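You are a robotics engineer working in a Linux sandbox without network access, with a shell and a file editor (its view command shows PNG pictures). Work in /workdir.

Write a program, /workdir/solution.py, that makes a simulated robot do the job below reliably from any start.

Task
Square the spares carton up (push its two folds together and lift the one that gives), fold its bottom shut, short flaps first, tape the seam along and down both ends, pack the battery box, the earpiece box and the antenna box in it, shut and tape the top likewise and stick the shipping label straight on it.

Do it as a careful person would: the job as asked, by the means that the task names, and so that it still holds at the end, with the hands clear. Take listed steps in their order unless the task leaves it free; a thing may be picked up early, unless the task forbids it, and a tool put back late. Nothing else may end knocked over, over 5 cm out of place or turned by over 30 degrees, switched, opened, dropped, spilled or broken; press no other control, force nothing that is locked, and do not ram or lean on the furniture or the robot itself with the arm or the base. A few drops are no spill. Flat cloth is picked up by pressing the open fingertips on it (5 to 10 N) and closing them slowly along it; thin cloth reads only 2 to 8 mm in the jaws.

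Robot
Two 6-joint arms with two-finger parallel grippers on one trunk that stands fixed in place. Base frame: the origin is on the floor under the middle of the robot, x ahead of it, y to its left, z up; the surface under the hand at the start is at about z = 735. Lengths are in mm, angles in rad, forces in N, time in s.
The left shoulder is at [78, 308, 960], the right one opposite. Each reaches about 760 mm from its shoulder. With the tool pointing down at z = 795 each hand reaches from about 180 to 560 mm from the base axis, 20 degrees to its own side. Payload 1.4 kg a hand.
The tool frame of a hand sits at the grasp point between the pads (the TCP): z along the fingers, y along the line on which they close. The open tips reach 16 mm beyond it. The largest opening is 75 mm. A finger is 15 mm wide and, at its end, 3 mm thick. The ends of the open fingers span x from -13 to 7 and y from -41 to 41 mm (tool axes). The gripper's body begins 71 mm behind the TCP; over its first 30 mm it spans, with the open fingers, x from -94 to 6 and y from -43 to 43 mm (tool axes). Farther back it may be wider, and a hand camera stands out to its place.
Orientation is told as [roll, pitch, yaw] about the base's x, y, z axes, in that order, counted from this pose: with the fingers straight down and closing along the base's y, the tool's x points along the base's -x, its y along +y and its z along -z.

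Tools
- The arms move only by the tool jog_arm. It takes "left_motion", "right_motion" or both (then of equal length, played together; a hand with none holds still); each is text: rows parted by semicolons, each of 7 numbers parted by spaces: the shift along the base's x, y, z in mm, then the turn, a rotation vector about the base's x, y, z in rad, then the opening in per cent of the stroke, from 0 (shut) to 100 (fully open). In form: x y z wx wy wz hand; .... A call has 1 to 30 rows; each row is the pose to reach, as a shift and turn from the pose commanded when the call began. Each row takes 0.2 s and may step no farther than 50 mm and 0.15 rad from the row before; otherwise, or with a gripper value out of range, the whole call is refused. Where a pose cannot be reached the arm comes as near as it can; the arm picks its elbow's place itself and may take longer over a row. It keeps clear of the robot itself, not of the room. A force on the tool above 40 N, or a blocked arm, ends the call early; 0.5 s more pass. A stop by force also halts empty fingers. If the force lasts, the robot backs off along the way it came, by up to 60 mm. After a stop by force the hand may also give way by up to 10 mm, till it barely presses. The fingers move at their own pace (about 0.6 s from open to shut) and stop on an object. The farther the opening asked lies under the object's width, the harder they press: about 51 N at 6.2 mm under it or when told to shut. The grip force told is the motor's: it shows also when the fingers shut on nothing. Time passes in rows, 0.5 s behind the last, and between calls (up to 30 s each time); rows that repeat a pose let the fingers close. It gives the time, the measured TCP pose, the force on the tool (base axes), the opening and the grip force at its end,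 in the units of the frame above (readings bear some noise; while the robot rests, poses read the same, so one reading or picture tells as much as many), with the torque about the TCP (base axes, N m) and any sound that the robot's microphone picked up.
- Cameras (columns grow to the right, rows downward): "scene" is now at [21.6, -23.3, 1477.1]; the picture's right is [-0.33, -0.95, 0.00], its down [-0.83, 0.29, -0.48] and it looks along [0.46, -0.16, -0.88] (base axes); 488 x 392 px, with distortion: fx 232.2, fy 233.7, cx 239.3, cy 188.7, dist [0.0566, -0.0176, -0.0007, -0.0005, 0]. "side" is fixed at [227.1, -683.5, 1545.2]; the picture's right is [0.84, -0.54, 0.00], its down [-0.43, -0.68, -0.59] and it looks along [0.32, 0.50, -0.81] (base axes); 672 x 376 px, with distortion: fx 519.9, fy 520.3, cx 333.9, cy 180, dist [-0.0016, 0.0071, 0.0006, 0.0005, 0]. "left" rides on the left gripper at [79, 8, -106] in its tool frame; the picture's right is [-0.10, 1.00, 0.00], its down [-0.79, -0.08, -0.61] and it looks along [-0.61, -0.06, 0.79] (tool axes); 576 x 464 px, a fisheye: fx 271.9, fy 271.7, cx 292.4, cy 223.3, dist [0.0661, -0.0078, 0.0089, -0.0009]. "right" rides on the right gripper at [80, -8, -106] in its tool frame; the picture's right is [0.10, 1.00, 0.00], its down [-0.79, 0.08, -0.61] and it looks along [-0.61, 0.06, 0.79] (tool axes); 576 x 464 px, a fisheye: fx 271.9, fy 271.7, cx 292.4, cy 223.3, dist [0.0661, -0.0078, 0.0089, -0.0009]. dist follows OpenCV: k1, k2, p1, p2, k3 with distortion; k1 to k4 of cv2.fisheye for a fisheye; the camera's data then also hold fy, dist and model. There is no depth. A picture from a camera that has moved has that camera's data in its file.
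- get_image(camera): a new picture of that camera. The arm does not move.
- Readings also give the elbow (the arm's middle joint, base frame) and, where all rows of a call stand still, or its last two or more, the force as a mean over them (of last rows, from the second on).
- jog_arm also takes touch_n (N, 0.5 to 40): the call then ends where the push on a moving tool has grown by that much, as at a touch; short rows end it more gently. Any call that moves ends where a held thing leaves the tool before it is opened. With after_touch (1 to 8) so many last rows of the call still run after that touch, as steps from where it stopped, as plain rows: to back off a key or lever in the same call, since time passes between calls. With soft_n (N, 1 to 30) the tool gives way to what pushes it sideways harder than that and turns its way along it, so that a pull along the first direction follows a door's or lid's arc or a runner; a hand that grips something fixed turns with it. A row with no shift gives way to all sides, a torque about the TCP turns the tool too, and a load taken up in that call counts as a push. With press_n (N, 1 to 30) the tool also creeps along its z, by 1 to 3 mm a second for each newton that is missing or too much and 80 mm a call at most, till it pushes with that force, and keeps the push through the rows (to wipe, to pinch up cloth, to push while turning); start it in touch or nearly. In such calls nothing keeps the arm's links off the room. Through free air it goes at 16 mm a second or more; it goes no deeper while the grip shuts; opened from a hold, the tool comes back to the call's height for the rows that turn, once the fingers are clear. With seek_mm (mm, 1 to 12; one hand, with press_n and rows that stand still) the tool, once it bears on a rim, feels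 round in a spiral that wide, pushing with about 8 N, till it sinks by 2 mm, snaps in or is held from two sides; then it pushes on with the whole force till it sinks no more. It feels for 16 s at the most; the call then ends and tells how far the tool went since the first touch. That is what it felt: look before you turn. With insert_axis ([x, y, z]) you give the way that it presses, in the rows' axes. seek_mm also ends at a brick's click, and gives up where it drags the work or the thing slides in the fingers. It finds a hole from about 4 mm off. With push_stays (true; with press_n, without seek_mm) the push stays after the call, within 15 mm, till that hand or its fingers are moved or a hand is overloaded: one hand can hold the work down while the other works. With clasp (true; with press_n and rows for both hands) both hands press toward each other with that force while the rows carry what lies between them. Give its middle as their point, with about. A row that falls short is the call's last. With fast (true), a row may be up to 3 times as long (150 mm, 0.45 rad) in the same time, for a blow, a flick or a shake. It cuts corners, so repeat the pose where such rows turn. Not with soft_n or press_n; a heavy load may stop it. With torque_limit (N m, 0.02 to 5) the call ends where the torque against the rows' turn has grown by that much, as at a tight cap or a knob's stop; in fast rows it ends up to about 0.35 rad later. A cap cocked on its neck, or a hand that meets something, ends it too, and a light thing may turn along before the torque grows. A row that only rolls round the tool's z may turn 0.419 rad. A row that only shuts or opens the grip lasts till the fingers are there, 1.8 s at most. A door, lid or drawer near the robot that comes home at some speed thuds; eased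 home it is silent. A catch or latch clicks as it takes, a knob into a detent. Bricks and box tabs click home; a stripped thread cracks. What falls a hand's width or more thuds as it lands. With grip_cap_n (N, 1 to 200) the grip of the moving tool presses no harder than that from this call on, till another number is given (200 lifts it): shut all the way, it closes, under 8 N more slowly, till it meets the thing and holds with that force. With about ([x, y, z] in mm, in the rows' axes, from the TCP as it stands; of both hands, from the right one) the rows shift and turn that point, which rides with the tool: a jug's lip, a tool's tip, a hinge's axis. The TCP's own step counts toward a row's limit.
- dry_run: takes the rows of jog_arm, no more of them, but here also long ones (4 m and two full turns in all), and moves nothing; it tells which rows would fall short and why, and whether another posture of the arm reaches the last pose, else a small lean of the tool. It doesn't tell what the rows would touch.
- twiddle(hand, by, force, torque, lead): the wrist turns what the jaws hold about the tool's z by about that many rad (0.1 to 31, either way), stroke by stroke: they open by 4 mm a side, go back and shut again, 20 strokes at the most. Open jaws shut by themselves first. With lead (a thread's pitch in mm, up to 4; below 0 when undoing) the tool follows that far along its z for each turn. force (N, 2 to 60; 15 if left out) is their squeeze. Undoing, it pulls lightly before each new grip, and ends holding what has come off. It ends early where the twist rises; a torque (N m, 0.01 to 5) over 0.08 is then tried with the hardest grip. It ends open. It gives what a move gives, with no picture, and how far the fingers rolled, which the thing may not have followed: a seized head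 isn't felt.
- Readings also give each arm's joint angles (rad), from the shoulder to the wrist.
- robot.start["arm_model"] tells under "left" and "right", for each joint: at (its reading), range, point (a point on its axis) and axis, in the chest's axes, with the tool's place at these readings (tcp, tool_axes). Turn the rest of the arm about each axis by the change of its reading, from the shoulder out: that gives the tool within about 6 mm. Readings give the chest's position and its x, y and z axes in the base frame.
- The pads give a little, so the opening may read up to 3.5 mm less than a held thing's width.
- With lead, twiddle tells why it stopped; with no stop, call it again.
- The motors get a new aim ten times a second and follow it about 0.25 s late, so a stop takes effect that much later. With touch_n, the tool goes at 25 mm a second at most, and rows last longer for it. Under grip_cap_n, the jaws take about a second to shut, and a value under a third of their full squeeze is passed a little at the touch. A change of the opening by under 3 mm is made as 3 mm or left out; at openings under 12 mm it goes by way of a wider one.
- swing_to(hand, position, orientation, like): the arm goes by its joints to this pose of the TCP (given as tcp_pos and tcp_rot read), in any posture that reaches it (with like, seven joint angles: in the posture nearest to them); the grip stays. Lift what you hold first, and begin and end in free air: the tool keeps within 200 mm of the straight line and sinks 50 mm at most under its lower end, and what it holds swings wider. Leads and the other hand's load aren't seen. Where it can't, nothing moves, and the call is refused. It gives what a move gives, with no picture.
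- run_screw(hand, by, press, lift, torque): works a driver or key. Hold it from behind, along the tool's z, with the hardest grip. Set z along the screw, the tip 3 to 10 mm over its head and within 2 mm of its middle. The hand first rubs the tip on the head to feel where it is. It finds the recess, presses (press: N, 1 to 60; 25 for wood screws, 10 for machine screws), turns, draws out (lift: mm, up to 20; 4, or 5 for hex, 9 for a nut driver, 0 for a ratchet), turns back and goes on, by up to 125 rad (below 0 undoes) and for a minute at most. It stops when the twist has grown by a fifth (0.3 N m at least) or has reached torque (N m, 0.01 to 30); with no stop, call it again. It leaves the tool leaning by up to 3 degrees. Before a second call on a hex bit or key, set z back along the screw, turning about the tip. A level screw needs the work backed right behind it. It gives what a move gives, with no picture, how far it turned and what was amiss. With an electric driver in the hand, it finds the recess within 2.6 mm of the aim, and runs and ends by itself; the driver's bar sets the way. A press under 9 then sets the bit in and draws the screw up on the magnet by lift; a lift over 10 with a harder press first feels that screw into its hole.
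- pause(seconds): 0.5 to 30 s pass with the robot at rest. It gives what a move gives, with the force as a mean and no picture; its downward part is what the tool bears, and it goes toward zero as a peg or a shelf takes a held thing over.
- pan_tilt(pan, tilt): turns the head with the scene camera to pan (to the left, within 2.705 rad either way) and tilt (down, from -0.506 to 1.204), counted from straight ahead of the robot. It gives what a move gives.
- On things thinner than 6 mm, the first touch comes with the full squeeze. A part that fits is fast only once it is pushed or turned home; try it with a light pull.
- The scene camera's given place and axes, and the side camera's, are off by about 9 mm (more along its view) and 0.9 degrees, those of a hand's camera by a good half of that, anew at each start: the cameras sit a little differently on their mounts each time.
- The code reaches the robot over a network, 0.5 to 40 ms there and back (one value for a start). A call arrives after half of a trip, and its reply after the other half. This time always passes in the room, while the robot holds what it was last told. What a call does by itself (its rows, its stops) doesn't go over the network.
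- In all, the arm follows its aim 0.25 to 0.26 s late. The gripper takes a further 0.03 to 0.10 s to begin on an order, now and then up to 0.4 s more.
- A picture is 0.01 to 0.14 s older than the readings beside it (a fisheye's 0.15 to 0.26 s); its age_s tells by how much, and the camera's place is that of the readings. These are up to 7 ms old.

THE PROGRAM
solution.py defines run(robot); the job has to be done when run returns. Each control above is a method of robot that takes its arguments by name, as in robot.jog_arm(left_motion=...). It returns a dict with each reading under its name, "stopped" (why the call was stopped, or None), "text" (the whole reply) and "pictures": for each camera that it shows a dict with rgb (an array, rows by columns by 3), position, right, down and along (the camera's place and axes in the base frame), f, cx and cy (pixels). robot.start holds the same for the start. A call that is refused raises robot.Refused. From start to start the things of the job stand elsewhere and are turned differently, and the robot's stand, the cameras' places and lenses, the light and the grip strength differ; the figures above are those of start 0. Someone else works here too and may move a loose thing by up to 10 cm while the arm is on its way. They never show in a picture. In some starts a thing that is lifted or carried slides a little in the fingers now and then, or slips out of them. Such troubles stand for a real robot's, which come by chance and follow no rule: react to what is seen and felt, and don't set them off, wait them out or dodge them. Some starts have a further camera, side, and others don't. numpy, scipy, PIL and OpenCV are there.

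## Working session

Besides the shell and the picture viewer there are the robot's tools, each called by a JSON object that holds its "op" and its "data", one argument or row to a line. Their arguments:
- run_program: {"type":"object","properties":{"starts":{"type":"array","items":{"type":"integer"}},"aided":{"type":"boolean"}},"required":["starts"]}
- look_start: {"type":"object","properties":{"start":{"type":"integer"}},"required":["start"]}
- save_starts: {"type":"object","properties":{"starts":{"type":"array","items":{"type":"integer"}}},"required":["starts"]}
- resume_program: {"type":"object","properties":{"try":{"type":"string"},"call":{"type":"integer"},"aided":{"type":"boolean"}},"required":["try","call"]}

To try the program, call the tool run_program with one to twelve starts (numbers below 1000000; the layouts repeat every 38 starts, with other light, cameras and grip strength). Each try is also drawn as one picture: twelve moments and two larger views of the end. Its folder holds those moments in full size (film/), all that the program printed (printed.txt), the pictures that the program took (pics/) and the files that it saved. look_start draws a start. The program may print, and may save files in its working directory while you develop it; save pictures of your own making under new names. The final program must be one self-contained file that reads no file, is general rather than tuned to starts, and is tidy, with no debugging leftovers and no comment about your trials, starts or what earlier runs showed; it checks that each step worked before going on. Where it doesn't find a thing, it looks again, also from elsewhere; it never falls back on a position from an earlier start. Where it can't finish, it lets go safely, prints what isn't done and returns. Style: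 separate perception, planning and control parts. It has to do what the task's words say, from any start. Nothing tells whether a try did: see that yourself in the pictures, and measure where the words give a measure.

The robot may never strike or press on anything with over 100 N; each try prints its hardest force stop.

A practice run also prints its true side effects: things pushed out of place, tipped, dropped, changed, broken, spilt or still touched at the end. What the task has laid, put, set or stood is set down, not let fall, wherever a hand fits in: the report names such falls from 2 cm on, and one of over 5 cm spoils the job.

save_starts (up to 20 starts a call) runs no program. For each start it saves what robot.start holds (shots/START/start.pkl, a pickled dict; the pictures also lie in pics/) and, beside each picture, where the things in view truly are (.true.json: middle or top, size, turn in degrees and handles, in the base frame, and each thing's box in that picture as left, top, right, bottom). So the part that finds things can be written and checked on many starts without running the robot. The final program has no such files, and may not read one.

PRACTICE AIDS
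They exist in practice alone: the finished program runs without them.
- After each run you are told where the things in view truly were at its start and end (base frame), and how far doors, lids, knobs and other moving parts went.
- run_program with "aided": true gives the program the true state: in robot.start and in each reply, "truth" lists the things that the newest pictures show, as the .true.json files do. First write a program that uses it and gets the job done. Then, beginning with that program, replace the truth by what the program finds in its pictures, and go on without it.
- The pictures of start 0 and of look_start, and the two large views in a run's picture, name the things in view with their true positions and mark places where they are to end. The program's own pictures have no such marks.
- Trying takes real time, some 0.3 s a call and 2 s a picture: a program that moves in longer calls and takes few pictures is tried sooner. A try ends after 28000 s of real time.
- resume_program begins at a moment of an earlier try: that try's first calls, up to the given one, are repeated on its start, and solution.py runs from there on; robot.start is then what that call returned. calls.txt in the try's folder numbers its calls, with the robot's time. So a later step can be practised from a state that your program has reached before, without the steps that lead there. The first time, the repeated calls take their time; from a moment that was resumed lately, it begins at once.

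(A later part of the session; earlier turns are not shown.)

{"op": "run_program", "data": {
  "starts": [0,2,3,4,5,6,18,27],
  "aided": true
}}

```text
start 0: the program ran to its end; ended at 696 s after 387 calls; force stops 0; side effects: ship battery on the floor; ship earpiece on the floor; picture: runs/094_start0/film.png
truly, at the start (base frame, mm): battery box middle [464.0, -25.0, 749.0], turned 2.0 degrees; spares carton inside top [455.0, -195.0, 823.0], turned -90.0 degrees; earpiece box middle [484.0, 137.0, 751.0], turned 156.0 degrees; antenna box middle [388.0, 114.0, 748.0], turned -113.0 degrees; shipping label middle [650.0, 50.0, 810.0], turned -90.0 degrees; spares carton left bottom flap middle [410.0, -160.0, 744.0], turned to 0.0 degrees (shut 90.0, open 0.0); spares carton front bottom flap middle [406.0, -195.0, 737.0], turned to 0.0 degrees (shut 90.0, open 0.0); spares carton left wall middle [500.0, -160.0, 744.0], turned to 2.0 degrees (shut 90.0, open 0.0); spares carton back bottom flap middle [406.0, -365.0, 747.0], turned to 0.0 degrees (shut 90.0, open 0.0); spares carton right bottom flap middle [410.0, -400.0, 740.0], turned to -0.0 degrees (shut 90.0, open 0.0); spares carton back wall middle [500.0, -365.0, 747.0], turned to 178.0 degrees (shut 90.0, open 0.0); spares carton left top flap middle [590.0, -160.0, 744.0], turned to 0.0 degrees (shut 90.0, open 0.0); spares carton front top flap middle [594.0, -195.0, 737.0], turned to 0.0 degrees (shut 90.0, open 0.0); spares carton right wall middle [500.0, -400.0, 740.0], turned to 2.0 degrees (shut 90.0, open 0.0); spares carton back top flap middle [594.0, -365.0, 747.0], turned to 0.0 degrees (shut 90.0, open 0.0)
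truly, at the end (base frame, mm): spares carton middle [362.0, 106.0, 871.0], turned -79.0 degrees; battery box middle [460.0, 330.0, 26.0], turned -1.0 degrees; spares carton inside top [447.0, 123.0, 916.0], turned -79.0 degrees; earpiece box middle [629.0, 239.0, 16.0], turned -100.0 degrees; antenna box middle [333.0, 122.0, 748.0], turned -81.0 degrees; shipping label middle [650.0, 50.0, 810.0], turned -90.0 degrees; spares carton left wall middle [424.0, 240.0, 871.0], turned to 87.8 degrees (shut 90.0, open 0.0); spares carton left bottom flap middle [431.0, 197.0, 917.0], turned to 91.4 degrees (shut 90.0, open 0.0); spares carton front bottom flap middle [376.0, 109.0, 963.0], turned to 19.3 degrees (shut 90.0, open 0.0); spares carton left top flap middle [424.0, 239.0, 782.0], turned to 1.3 degrees (shut 90.0, open 0.0); red tape gun middle [409.0, -611.0, 764.0], turned 31.0 degrees; spares carton back bottom flap middle [534.0, 134.0, 965.0], turned to -0.1 degrees (shut 90.0, open 0.0); spares carton back wall middle [534.0, 134.0, 871.0], turned to 92.2 degrees (shut 90.0, open 0.0); spares carton front top flap middle [363.0, 106.0, 778.0], turned to 1.2 degrees (shut 90.0, open 0.0); spares carton right bottom flap middle [465.0, 43.0, 919.0], turned to 88.6 degrees (shut 90.0, open 0.0); spares carton back top flap middle [533.0, 134.0, 778.0], turned to 1.5 degrees (shut 90.0, open 0.0)
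truly, parts that move: spares carton left bottom flap turns from 90 (shut) to 0 (open) degrees: 0 at the start, -1.3 to 149.8 on the way, 91.4 at the end; spares carton front bottom flap turns from 90 (shut) to 0 (open) degrees: 0 at the start, -0.4 to 39 on the way, 19.3 at the end; spares carton left wall turns from 90 (shut) to 0 (open) degrees: 2 at the start, 2 to 135 on the way, 87.8 at the end; spares carton back bottom flap turns from 90 (shut) to 0 (open) degrees: 0 at the start, -10.8 to 26.6 on the way, -0.1 at the end; spares carton right bottom flap turns from 90 (shut) to 0 (open) degrees: -0 at the start, -0 to 147.3 on the way, 88.6 at the end; spares carton back wall turns from 90 (shut) to 0 (open) degrees: 178 at the start, 45 to 178 on the way, 92.2 at the end; spares carton left top flap turns from 90 (shut) to 0 (open) degrees: 0 at the start, -0.1 to 3.5 on the way, 1.3 at the end; spares carton front top flap turns from 90 (shut) to 0 (open) degrees: 0 at the start, -4 to 3 on the way, 1.2 at the end
#241 Trouble: a move ended early: right hand out of reach, approached as far as the arm can.
#281 Trouble: the left arm has no room to hold the carton.
#305 Trouble: the left arm has no room to hold the carton.

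start 2: the program ran to its end; ended at 399 s after 276 calls; force stops 0; side effects: none; picture: runs/094_start2/film.png
truly, at the start (base frame, mm): spares carton middle [469.0, -236.0, 737.0], turned -99.0 degrees; battery box middle [399.0, -10.0, 749.0], turned -22.0 degrees; spares carton inside top [425.0, -229.0, 823.0], turned -99.0 degrees; earpiece box middle [375.0, 135.0, 751.0], turned -84.0 degrees; antenna box middle [530.0, -31.0, 748.0], turned -146.0 degrees; shipping label middle [665.0, 59.0, 810.0], turned -88.0 degrees; spares carton front bottom flap middle [377.0, -221.0, 737.0], turned to 0.0 degrees (shut 90.0, open 0.0); spares carton left bottom flap middle [386.0, -187.0, 744.0], turned to 0.0 degrees (shut 90.0, open 0.0); spares carton back bottom flap middle [350.0, -389.0, 747.0], turned to 0.0 degrees (shut 90.0, open 0.0); spares carton right bottom flap middle [348.0, -424.0, 740.0], turned to -0.0 degrees (shut 90.0, open 0.0); spares carton left wall middle [475.0, -201.0, 744.0], turned to 2.0 degrees (shut 90.0, open 0.0); spares carton back wall middle [442.0, -403.0, 747.0], turned to 178.0 degrees (shut 90.0, open 0.0); spares carton right wall middle [437.0, -438.0, 740.0], turned to 2.0 degrees (shut 90.0, open 0.0); spares carton left top flap middle [564.0, -215.0, 744.0], turned to 0.0 degrees (shut 90.0, open 0.0); spares carton front top flap middle [562.0, -251.0, 737.0], turned to 0.0 degrees (shut 90.0, open 0.0); spares carton back top flap middle [535.0, -418.0, 747.0], turned to 0.0 degrees (shut 90.0, open 0.0)
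truly, at the end (base frame, mm): spares carton middle [469.0, -236.0, 737.0], turned -99.0 degrees; battery box middle [399.0, -10.0, 749.0], turned -22.0 degrees; spares carton inside top [425.0, -229.0, 823.0], turned -99.0 degrees; earpiece box middle [375.0, 135.0, 751.0], turned -84.0 degrees; antenna box middle [552.0, -52.0, 748.0], turned -146.0 degrees; shipping label middle [665.0, 59.0, 810.0], turned -88.0 degrees; red tape gun middle [432.0, -641.0, 764.0], turned 32.0 degrees; spares carton right bottom flap middle [348.0, -424.0, 740.0], turned to -0.0 degrees (shut 90.0, open 0.0); spares carton back bottom flap middle [350.0, -389.0, 747.0], turned to 0.0 degrees (shut 90.0, open 0.0); spares carton right wall middle [437.0, -438.0, 740.0], turned to 2.0 degrees (shut 90.0, open 0.0); spares carton back wall middle [442.0, -403.0, 747.0], turned to 178.0 degrees (shut 90.0, open 0.0); spares carton right top flap middle [526.0, -452.0, 740.0], turned to -0.0 degrees (shut 90.0, open 0.0); spares carton back top flap middle [535.0, -418.0, 747.0], turned to 0.0 degrees (shut 90.0, open 0.0); spares carton front bottom flap middle [377.0, -221.0, 737.0], turned to 0.0 degrees (shut 90.0, open 0.0)
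truly, parts that move: spares carton front bottom flap turns from 90 (shut) to 0 (open) degrees: 0 at the start, 0 to 0 on the way, 0 at the end; spares carton left bottom flap turns from 90 (shut) to 0 (open) degrees: 0 at the start, 0 to 0 on the way, 0 at the end; spares carton back bottom flap turns from 90 (shut) to 0 (open) degrees: 0 at the start, 0 to 0 on the way, 0 at the end; spares carton right bottom flap turns from 90 (shut) to 0 (open) degrees: -0 at the start, -0 to -0 on the way, -0 at the end; spares carton left wall turns from 90 (shut) to 0 (open) degrees: 2 at the start, 2 to 2 on the way, 2 at the end; spares carton back wall turns from 90 (shut) to 0 (open) degrees: 178 at the start, 178 to 178 on the way, 178 at the end; spares carton right wall turns from 90 (shut) to 0 (open) degrees: 2 at the start, 2 to 2 on the way, 2 at the end; spares carton left top flap turns from 90 (shut) to 0 (open) degrees: 0 at the start, 0 to 0 on the way, 0 at the end
#274 Not done: square the carton up; stand the carton on end; fold the bottom shut; tape the bo

start 3: the program ran to its end; ended at 268 s after 232 calls; force stops 0; side effects: none; picture: runs/094_start3/film.png
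truly, at the start (base frame, mm): spares carton middle [537.0, -185.0, 737.0], turned -95.0 degrees; battery box middle [631.0, -2.0, 749.0], turned 3.0 degrees; spares carton inside top [492.0, -181.0, 823.0], turned -95.0 degrees; earpiece box middle [654.0, 159.0, 751.0], turned -179.0 degrees; antenna box middle [502.0, 131.0, 748.0], turned 165.0 degrees; shipping label middle [776.0, 73.0, 810.0], turned -72.0 degrees; spares carton left bottom flap middle [450.0, -142.0, 744.0], turned to 0.0 degrees (shut 90.0, open 0.0); spares carton front bottom flap middle [443.0, -177.0, 737.0], turned to 0.0 degrees (shut 90.0, open 0.0); spares carton back bottom flap middle [429.0, -346.0, 747.0], turned to 0.0 degrees (shut 90.0, open 0.0); spares carton left wall middle [540.0, -150.0, 744.0], turned to 2.0 degrees (shut 90.0, open 0.0); spares carton right bottom flap middle [430.0, -381.0, 740.0], turned to -0.0 degrees (shut 90.0, open 0.0); spares carton back wall middle [523.0, -354.0, 747.0], turned to 178.0 degrees (shut 90.0, open 0.0); spares carton right wall middle [520.0, -389.0, 740.0], turned to 2.0 degrees (shut 90.0, open 0.0); spares carton left top flap middle [630.0, -157.0, 744.0], turned to 0.0 degrees (shut 90.0, open 0.0); spares carton front top flap middle [630.0, -192.0, 737.0], turned to 0.0 degrees (shut 90.0, open 0.0)
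truly, at the end (base frame, mm): battery box middle [601.0, 86.0, 749.0], turned 1.0 degrees; spares carton inside top [446.0, -146.0, 823.0], turned -91.0 degrees; earpiece box middle [563.0, 185.0, 751.0], turned -179.0 degrees; antenna box middle [436.0, 179.0, 748.0], turned 165.0 degrees; shipping label middle [776.0, 73.0, 810.0], turned -72.0 degrees
truly, parts that move: spares carton left bottom flap turns from 90 (shut) to 0 (open) degrees: 0 at the start, 0 to 0 on the way, 0 at the end; spares carton front bottom flap turns from 90 (shut) to 0 (open) degrees: 0 at the start, 0 to 0 on the way, 0 at the end; spares carton back bottom flap turns from 90 (shut) to 0 (open) degrees: 0 at the start, 0 to 0 on the way, 0 at the end; spares carton left wall turns from 90 (shut) to 0 (open) degrees: 2 at the start, 2 to 2 on the way, 2 at the end; spares carton right bottom flap turns from 90 (shut) to 0 (open) degrees: -0 at the start, -0 to -0 on the way, -0 at the end; spares carton back wall turns from 90 (shut) to 0 (open) degrees: 178 at the start, 178 to 178 on the way, 178 at the end; spares carton right wall turns from 90 (shut) to 0 (open) degrees: 2 at the start, 2 to 2 on the way, 2 at the end; spares carton left top flap turns from 90 (shut) to 0 (open) degrees: 0 at the start, 0 to 0 on the way, 0 at the end
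#144 Trouble: the carton is not where it was.
#193 Trouble: the left arm has no room to square the carton up.
#212 Trouble: the left arm has no room to square the carton up.

start 4: the program ran to its end; ended at 983 s after 506 calls; force stops 1, the hardest at 40 N; side effects: none; picture: runs/094_start4/film.png
truly, at the start (base frame, mm): spares carton middle [378.0, -79.0, 737.0], turned -73.0 degrees; battery box middle [313.0, 308.0, 749.0], turned -88.0 degrees; spares carton inside top [336.0, -92.0, 823.0], turned -73.0 degrees; earpiece box middle [397.0, 179.0, 751.0], turned 120.0 degrees; antenna box middle [423.0, 290.0, 748.0], turned -28.0 degrees; shipping label middle [558.0, 172.0, 810.0], turned -64.0 degrees; spares carton left bottom flap middle [282.0, -72.0, 744.0], turned to 0.0 degrees (shut 90.0, open 0.0); spares carton left wall middle [368.0, -45.0, 744.0], turned to 2.0 degrees (shut 90.0, open 0.0); spares carton front bottom flap middle [289.0, -107.0, 737.0], turned to 0.0 degrees (shut 90.0, open 0.0); spares carton left top flap middle [454.0, -19.0, 744.0], turned to 0.0 degrees (shut 90.0, open 0.0); spares carton front top flap middle [468.0, -51.0, 737.0], turned to 0.0 degrees (shut 90.0, open 0.0); spares carton back bottom flap middle [339.0, -269.0, 747.0], turned to 0.0 degrees (shut 90.0, open 0.0); spares carton back wall middle [428.0, -241.0, 747.0], turned to 178.0 degrees (shut 90.0, open 0.0); spares carton right bottom flap middle [353.0, -301.0, 740.0], turned to -0.0 degrees (shut 90.0, open 0.0); spares carton right wall middle [439.0, -275.0, 740.0], turned to 2.0 degrees (shut 90.0, open 0.0); spares carton back top flap middle [518.0, -214.0, 747.0], turned to 0.0 degrees (shut 90.0, open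 0.0)
truly, at the end (base frame, mm): spares carton middle [535.0, -79.0, 787.0], turned -40.0 degrees; battery box middle [452.0, -189.0, 755.0], turned -50.0 degrees; spares carton inside top [479.0, -146.0, 743.0], turned -40.0 degrees; earpiece box middle [515.0, -108.0, 756.0], turned 155.0 degrees; antenna box middle [475.0, -142.0, 755.0], turned -39.0 degrees; shipping label middle [509.0, -109.0, 840.0], turned -130.0 degrees; red tape gun middle [466.0, -422.0, 764.0], turned 15.0 degrees; label feeder middle [581.0, 184.0, 772.0], turned -64.0 degrees; spares carton back wall middle [419.0, -209.0, 787.0], turned to 88.0 degrees (shut 90.0, open 0.0); spares carton back top flap middle [447.0, -175.0, 838.0], turned to 90.3 degrees (shut 90.0, open 0.0)
truly, parts that move: spares carton left bottom flap turns from 90 (shut) to 0 (open) degrees: 0 at the start, 0 to 145.6 on the way, 89.7 at the end; spares carton left wall turns from 90 (shut) to 0 (open) degrees: 2 at the start, 2 to 135 on the way, 92 at the end; spares carton front bottom flap turns from 90 (shut) to 0 (open) degrees: 0 at the start, -0.5 to 90.3 on the way, 90 at the end; spares carton left top flap turns from 90 (shut) to 0 (open) degrees: 0 at the start, -1.2 to 153.5 on the way, 93.2 at the end; spares carton front top flap turns from 90 (shut) to 0 (open) degrees: 0 at the start, -2.7 to 90.4 on the way, 90.3 at the end; spares carton back bottom flap turns from 90 (shut) to 0 (open) degrees: 0 at the start, -9.4 to 90.3 on the way, 90 at the end; spares carton back wall turns from 90 (shut) to 0 (open) degrees: 178 at the start, 45 to 178 on the way, 88 at the end; spares carton right bottom flap turns from 90 (shut) to 0 (open) degrees: -0 at the start, -0 to 149.6 on the way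, 89.7 at the end
#111 Trouble: a move ended early: stopped in row 4 (left hand): the force on the tool passed it
#311 Trouble: the battery box is not between the fingers.

start 5: the program ran to its end; ended at 120 s after 103 calls; force stops 0; side effects: none; picture: runs/094_start5/film.png
truly, at the start (base frame, mm): spares carton middle [450.0, -145.0, 737.0], turned -90.0 degrees; battery box middle [317.0, 175.0, 749.0], turned -114.0 degrees; spares carton inside top [405.0, -145.0, 823.0], turned -90.0 degrees; earpiece box middle [499.0, 41.0, 751.0], turned -142.0 degrees; antenna box middle [459.0, 160.0, 748.0], turned 20.0 degrees; shipping label middle [600.0, 100.0, 810.0], turned -90.0 degrees; spares carton left bottom flap middle [360.0, -110.0, 744.0], turned to 0.0 degrees (shut 90.0, open 0.0); spares carton front bottom flap middle [356.0, -145.0, 737.0], turned to 0.0 degrees (shut 90.0, open 0.0); spares carton left wall middle [450.0, -110.0, 744.0], turned to 2.0 degrees (shut 90.0, open 0.0); spares carton back bottom flap middle [356.0, -315.0, 747.0], turned to 0.0 degrees (shut 90.0, open 0.0); spares carton left top flap middle [540.0, -110.0, 744.0], turned to 0.0 degrees (shut 90.0, open 0.0); spares carton back wall middle [450.0, -315.0, 747.0], turned to 178.0 degrees (shut 90.0, open 0.0); spares carton right bottom flap middle [360.0, -350.0, 740.0], turned to -0.0 degrees (shut 90.0, open 0.0); spares carton front top flap middle [544.0, -145.0, 737.0], turned to 0.0 degrees (shut 90.0, open 0.0); label feeder middle [626.0, 100.0, 772.0], turned -90.0 degrees; spares carton right wall middle [450.0, -350.0, 740.0], turned to 2.0 degrees (shut 90.0, open 0.0)
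truly, at the end (base frame, mm): battery box middle [317.0, 175.0, 749.0], turned -114.0 degrees; spares carton inside top [403.0, -193.0, 823.0], turned -89.0 degrees; earpiece box middle [499.0, 41.0, 751.0], turned -142.0 degrees; antenna box middle [459.0, 160.0, 748.0], turned 20.0 degrees; shipping label middle [600.0, 100.0, 810.0], turned -90.0 degrees; red tape gun middle [397.0, -625.0, 764.0], turned 42.0 degrees; spares carton right bottom flap middle [360.0, -399.0, 740.0], turned to -0.0 degrees (shut 90.0, open 0.0); spares carton back bottom flap middle [356.0, -364.0, 747.0], turned to 0.0 degrees (shut 90.0, open 0.0); spares carton right wall middle [450.0, -398.0, 740.0], turned to 2.0 degrees (shut 90.0, open 0.0); spares carton back wall middle [449.0, -363.0, 747.0], turned to 178.0 degrees (shut 90.0, open 0.0); spares carton right top flap middle [540.0, -397.0, 740.0], turned to -0.0 degrees (shut 90.0, open 0.0); spares carton back top flap middle [543.0, -362.0, 747.0], turned to 0.0 degrees (shut 90.0, open 0.0); spares carton front bottom flap middle [354.0, -194.0, 737.0], turned to 0.0 degrees (shut 90.0, open 0.0)
truly, parts that move: spares carton left bottom flap turns from 90 (shut) to 0 (open) degrees: 0 at the start, 0 to 0 on the way, 0 at the end; spares carton front bottom flap turns from 90 (shut) to 0 (open) degrees: 0 at the start, 0 to 0 on the way, 0 at the end; spares carton left wall turns from 90 (shut) to 0 (open) degrees: 2 at the start, 2 to 2 on the way, 2 at the end; spares carton back bottom flap turns from 90 (shut) to 0 (open) degrees: 0 at the start, 0 to 0 on the way, 0 at the end; spares carton left top flap turns from 90 (shut) to 0 (open) degrees: 0 at the start, 0 to 0 on the way, 0 at the end; spares carton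 back wall turns from 90 (shut) to 0 (open) degrees: 178 at the start, 178 to 178 on the way, 178 at the end; spares carton right bottom flap turns from 90 (shut) to 0 (open) degrees: -0 at the start, -0 to -0 on the way, -0 at the end; spares carton front top flap turns from 90 (shut) to 0 (open) degrees: 0 at the start, 0 to 0 on the way, 0 at the end
#94 Trouble: the left arm has no room to square the carton up.
#98 Trouble: the left arm has no room to square the carton up.
#102 Trouble: the left arm has no room to square the carton up.

start 6: the program ran to its end; ended at 114 s after 101 calls; force stops 0; side effects: none; picture: runs/094_start6/film.png
truly, at the start (base frame, mm): spares carton middle [471.0, -204.0, 737.0], turned -91.0 degrees; battery box middle [416.0, 49.0, 749.0], turned 176.0 degrees; spares carton inside top [427.0, -203.0, 823.0], turned -91.0 degrees; earpiece box middle [546.0, -18.0, 751.0], turned 176.0 degrees; antenna box middle [567.0, 146.0, 748.0], turned -29.0 degrees; shipping label middle [679.0, 94.0, 810.0], turned -89.0 degrees; spares carton left bottom flap middle [382.0, -167.0, 744.0], turned to 0.0 degrees (shut 90.0, open 0.0); spares carton front bottom flap middle [377.0, -202.0, 737.0], turned to 0.0 degrees (shut 90.0, open 0.0); spares carton left wall middle [472.0, -169.0, 744.0], turned to 2.0 degrees (shut 90.0, open 0.0); spares carton back bottom flap middle [374.0, -372.0, 747.0], turned to 0.0 degrees (shut 90.0, open 0.0); spares carton back wall middle [468.0, -374.0, 747.0], turned to 178.0 degrees (shut 90.0, open 0.0); spares carton right bottom flap middle [377.0, -407.0, 740.0], turned to -0.0 degrees (shut 90.0, open 0.0); spares carton left top flap middle [562.0, -171.0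, 744.0], turned to 0.0 degrees (shut 90.0, open 0.0); spares carton front top flap middle [565.0, -206.0, 737.0], turned to 0.0 degrees (shut 90.0, open 0.0); spares carton right wall middle [467.0, -409.0, 740.0], turned to 2.0 degrees (shut 90.0, open 0.0); spares carton back top flap middle [561.0, -376.0, 747.0], turned to 0.0 degrees (shut 90.0, open 0.0)
truly, at the end (base frame, mm): spares carton middle [471.0, -204.0, 737.0], turned -91.0 degrees; battery box middle [419.0, 119.0, 749.0], turned 173.0 degrees; spares carton inside top [427.0, -203.0, 823.0], turned -91.0 degrees; earpiece box middle [546.0, -18.0, 751.0], turned 176.0 degrees; antenna box middle [567.0, 146.0, 748.0], turned -29.0 degrees; shipping label middle [679.0, 94.0, 810.0], turned -89.0 degrees; red tape gun middle [427.0, -631.0, 764.0], turned 36.0 degrees; spares carton right bottom flap middle [377.0, -407.0, 740.0], turned to -0.0 degrees (shut 90.0, open 0.0); spares carton back bottom flap middle [374.0, -372.0, 747.0], turned to 0.0 degrees (shut 90.0, open 0.0); spares carton right wall middle [467.0, -409.0, 740.0], turned to 2.0 degrees (shut 90.0, open 0.0); spares carton back wall middle [468.0, -374.0, 747.0], turned to 178.0 degrees (shut 90.0, open 0.0); spares carton right top flap middle [557.0, -411.0, 740.0], turned to -0.0 degrees (shut 90.0, open 0.0); spares carton back top flap middle [561.0, -376.0, 747.0], turned to 0.0 degrees (shut 90.0, open 0.0); spares carton front bottom flap middle [377.0, -202.0, 737.0], turned to 0.0 degrees (shut 90.0, open 0.0)
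truly, parts that move: spares carton left bottom flap turns from 90 (shut) to 0 (open) degrees: 0 at the start, 0 to 0 on the way, 0 at the end; spares carton front bottom flap turns from 90 (shut) to 0 (open) degrees: 0 at the start, 0 to 0 on the way, 0 at the end; spares carton left wall turns from 90 (shut) to 0 (open) degrees: 2 at the start, 2 to 2 on the way, 2 at the end; spares carton back bottom flap turns from 90 (shut) to 0 (open) degrees: 0 at the start, 0 to 0 on the way, 0 at the end; spares carton back wall turns from 90 (shut) to 0 (open) degrees: 178 at the start, 178 to 178 on the way, 178 at the end; spares carton right bottom flap turns from 90 (shut) to 0 (open) degrees: -0 at the start, -0 to -0 on the way, -0 at the end; spares carton left top flap turns from 90 (shut) to 0 (open) degrees: 0 at the start, 0 to 0 on the way, 0 at the end; spares carton front top flap turns from 90 (shut) to 0 (open) degrees: 0 at the start, 0 to 0 on the way, 0 at the end
#92 Trouble: the left arm has no room to square the carton up.
#96 Trouble: the left arm has no room to square the carton up.
#100 Trouble: the left arm has no room to square the carton up.

start 18: the program ran to its end; ended at 176 s after 144 calls; force stops 0; side effects: none; picture: runs/094_start18/film.png
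truly, at the start (base frame, mm): spares carton middle [515.0, -261.0, 737.0], turned -92.0 degrees; battery box middle [454.0, -61.0, 749.0], turned -18.0 degrees; spares carton inside top [471.0, -259.0, 823.0], turned -92.0 degrees; earpiece box middle [604.0, -65.0, 751.0], turned -56.0 degrees; antenna box middle [442.0, 84.0, 748.0], turned 110.0 degrees; shipping label middle [718.0, 52.0, 810.0], turned -73.0 degrees; spares carton left bottom flap middle [426.0, -223.0, 744.0], turned to 0.0 degrees (shut 90.0, open 0.0); spares carton front bottom flap middle [421.0, -258.0, 737.0], turned to 0.0 degrees (shut 90.0, open 0.0); spares carton left wall middle [516.0, -226.0, 744.0], turned to 2.0 degrees (shut 90.0, open 0.0); spares carton back bottom flap middle [417.0, -428.0, 747.0], turned to 0.0 degrees (shut 90.0, open 0.0); spares carton right bottom flap middle [419.0, -463.0, 740.0], turned to -0.0 degrees (shut 90.0, open 0.0); spares carton back wall middle [510.0, -430.0, 747.0], turned to 178.0 degrees (shut 90.0, open 0.0); spares carton left top flap middle [606.0, -228.0, 744.0], turned to 0.0 degrees (shut 90.0, open 0.0); spares carton front top flap middle [609.0, -263.0, 737.0], turned to 0.0 degrees (shut 90.0, open 0.0); spares carton right wall middle [509.0, -466.0, 740.0], turned to 2.0 degrees (shut 90.0, open 0.0); spares carton back top flap middle [604.0, -433.0, 747.0], turned to 0.0 degrees (shut 90.0, open 0.0)
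truly, at the end (base frame, mm): battery box middle [454.0, -61.0, 749.0], turned -18.0 degrees; spares carton inside top [395.0, -274.0, 823.0], turned -87.0 degrees; earpiece box middle [583.0, 129.0, 751.0], turned -55.0 degrees; antenna box middle [495.0, 132.0, 748.0], turned 108.0 degrees; shipping label middle [718.0, 52.0, 810.0], turned -73.0 degrees; spares carton right bottom flap middle [360.0, -481.0, 740.0], turned to -0.0 degrees (shut 90.0, open 0.0); spares carton back bottom flap middle [355.0, -446.0, 747.0], turned to 0.0 degrees (shut 90.0, open 0.0); spares carton right wall middle [450.0, -477.0, 740.0], turned to 2.0 degrees (shut 90.0, open 0.0); spares carton back wall middle [448.0, -441.0, 747.0], turned to 178.0 degrees (shut 90.0, open 0.0); red tape gun middle [477.0, -686.0, 764.0], turned 13.0 degrees; spares carton right top flap middle [540.0, -472.0, 740.0], turned to -0.0 degrees (shut 90.0, open 0.0); spares carton back top flap middle [542.0, -437.0, 747.0], turned to 0.0 degrees (shut 90.0, open 0.0); spares carton front bottom flap middle [346.0, -276.0, 737.0], turned to 0.0 degrees (shut 90.0, open 0.0); spares carton left bottom flap middle [348.0, -241.0, 744.0], turned to 0.0 degrees (shut 90.0, open 0.0); spares carton left wall middle [438.0, -237.0, 744.0], turned to 2.0 degrees (shut 90.0, open 0.0); spares carton front top flap middle [533.0, -267.0, 737.0], turned to 0.0 degrees (shut 90.0, open 0.0)
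truly, parts that move: spares carton left bottom flap turns from 90 (shut) to 0 (open) degrees: 0 at the start, 0 to 0 on the way, 0 at the end; spares carton front bottom flap turns from 90 (shut) to 0 (open) degrees: 0 at the start, 0 to 0 on the way, 0 at the end; spares carton left wall turns from 90 (shut) to 0 (open) degrees: 2 at the start, 2 to 2 on the way, 2 at the end; spares carton back bottom flap turns from 90 (shut) to 0 (open) degrees: 0 at the start, 0 to 0 on the way, 0 at the end; spares carton right bottom flap turns from 90 (shut) to 0 (open) degrees: -0 at the start, -0 to -0 on the way, -0 at the end; spares carton back wall turns from 90 (shut) to 0 (open) degrees: 178 at the start, 178 to 178 on the way, 178 at the end; spares carton left top flap turns from 90 (shut) to 0 (open) degrees: 0 at the start, 0 to 0 on the way, 0 at the end; spares carton front top flap turns from 90 (shut) to 0 (open) degrees: 0 at the start, 0 to 0 on the way, 0 at the end
#135 Trouble: the left arm has no room to square the carton up.
#139 Trouble: the left arm has no room to square the carton up.
#143 Trouble: the left arm has no room to square the carton up.

start 27: the program ran to its end; ended at 670 s after 379 calls; force stops 2, the hardest at 40 N; side effects: none; picture: runs/094_start27/film.png
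truly, at the start (base frame, mm): spares carton middle [400.0, -195.0, 737.0], turned -90.0 degrees; battery box middle [413.0, -3.0, 749.0], turned -147.0 degrees; spares carton inside top [355.0, -195.0, 823.0], turned -90.0 degrees; earpiece box middle [492.0, 173.0, 751.0], turned 6.0 degrees; antenna box middle [275.0, 130.0, 748.0], turned -44.0 degrees; shipping label middle [550.0, 50.0, 810.0], turned -90.0 degrees; spares carton left bottom flap middle [310.0, -160.0, 744.0], turned to 0.0 degrees (shut 90.0, open 0.0); spares carton front bottom flap middle [306.0, -195.0, 737.0], turned to 0.0 degrees (shut 90.0, open 0.0); spares carton left wall middle [400.0, -160.0, 744.0], turned to 2.0 degrees (shut 90.0, open 0.0); spares carton back bottom flap middle [306.0, -365.0, 747.0], turned to 0.0 degrees (shut 90.0, open 0.0); spares carton left top flap middle [490.0, -160.0, 744.0], turned to 0.0 degrees (shut 90.0, open 0.0); spares carton front top flap middle [494.0, -195.0, 737.0], turned to 0.0 degrees (shut 90.0, open 0.0); spares carton back wall middle [400.0, -365.0, 747.0], turned to 178.0 degrees (shut 90.0, open 0.0); spares carton right bottom flap middle [310.0, -400.0, 740.0], turned to -0.0 degrees (shut 90.0, open 0.0); spares carton right wall middle [400.0, -400.0, 740.0], turned to 2.0 degrees (shut 90.0, open 0.0); spares carton back top flap middle [494.0, -365.0, 747.0], turned to 0.0 degrees (shut 90.0, open 0.0)
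truly, at the end (base frame, mm): spares carton middle [417.0, -225.0, 871.0], turned -27.0 degrees; battery box middle [271.0, 9.0, 749.0], turned -147.0 degrees; spares carton inside top [456.0, -147.0, 916.0], turned -27.0 degrees; earpiece box middle [458.0, 173.0, 751.0], turned 6.0 degrees; antenna box middle [275.0, 130.0, 748.0], turned -44.0 degrees; shipping label middle [550.0, 50.0, 810.0], turned -90.0 degrees; red tape gun middle [376.0, -670.0, 764.0], turned 40.0 degrees; spares carton front bottom flap middle [436.0, -186.0, 922.0], turned to 90.3 degrees (shut 90.0, open 0.0); spares carton front top flap middle [417.0, -224.0, 778.0], turned to 0.6 degrees (shut 90.0, open 0.0); spares carton right bottom flap middle [530.0, -184.0, 917.0], turned to 92.3 degrees (shut 90.0, open 0.0); spares carton left bottom flap middle [389.0, -114.0, 917.0], turned to 92.1 degrees (shut 90.0, open 0.0); spares carton right wall middle [568.0, -205.0, 871.0], turned to 87.8 degrees (shut 90.0, open 0.0)
truly, parts that move: spares carton left bottom flap turns from 90 (shut) to 0 (open) degrees: 0 at the start, 0 to 151.8 on the way, 92.1 at the end; spares carton front bottom flap turns from 90 (shut) to 0 (open) degrees: 0 at the start, -0.3 to 90.3 on the way, 90.3 at the end; spares carton left wall turns from 90 (shut) to 0 (open) degrees: 2 at the start, 2 to 135 on the way, 87.8 at the end; spares carton back bottom flap turns from 90 (shut) to 0 (open) degrees: 0 at the start, -10.7 to 90.4 on the way, 90.3 at the end; spares carton left top flap turns from 90 (shut) to 0 (open) degrees: 0 at the start, 0 to 0 on the way, -0 at the end; spares carton front top flap turns from 90 (shut) to 0 (open) degrees: 0 at the start, -1.5 to 1.6 on the way, 0.6 at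 the end; spares carton back wall turns from 90 (shut) to 0 (open) degrees: 178 at the start, 45 to 178 on the way, 92.2 at the end; spares carton right bottom flap turns from 90 (shut) to 0 (open) degrees: -0 at the start, -0 to 152 on the way, 92.3 at the end
#121 Trouble: a move ended early: stopped in row 2 (left hand): the force on the tool passed it
#143 Trouble: a move ended early: stopped in row 5 (left hand): the force on the tool passed it
#364 Trouble: the right arm has no room to take the tape gun.
```

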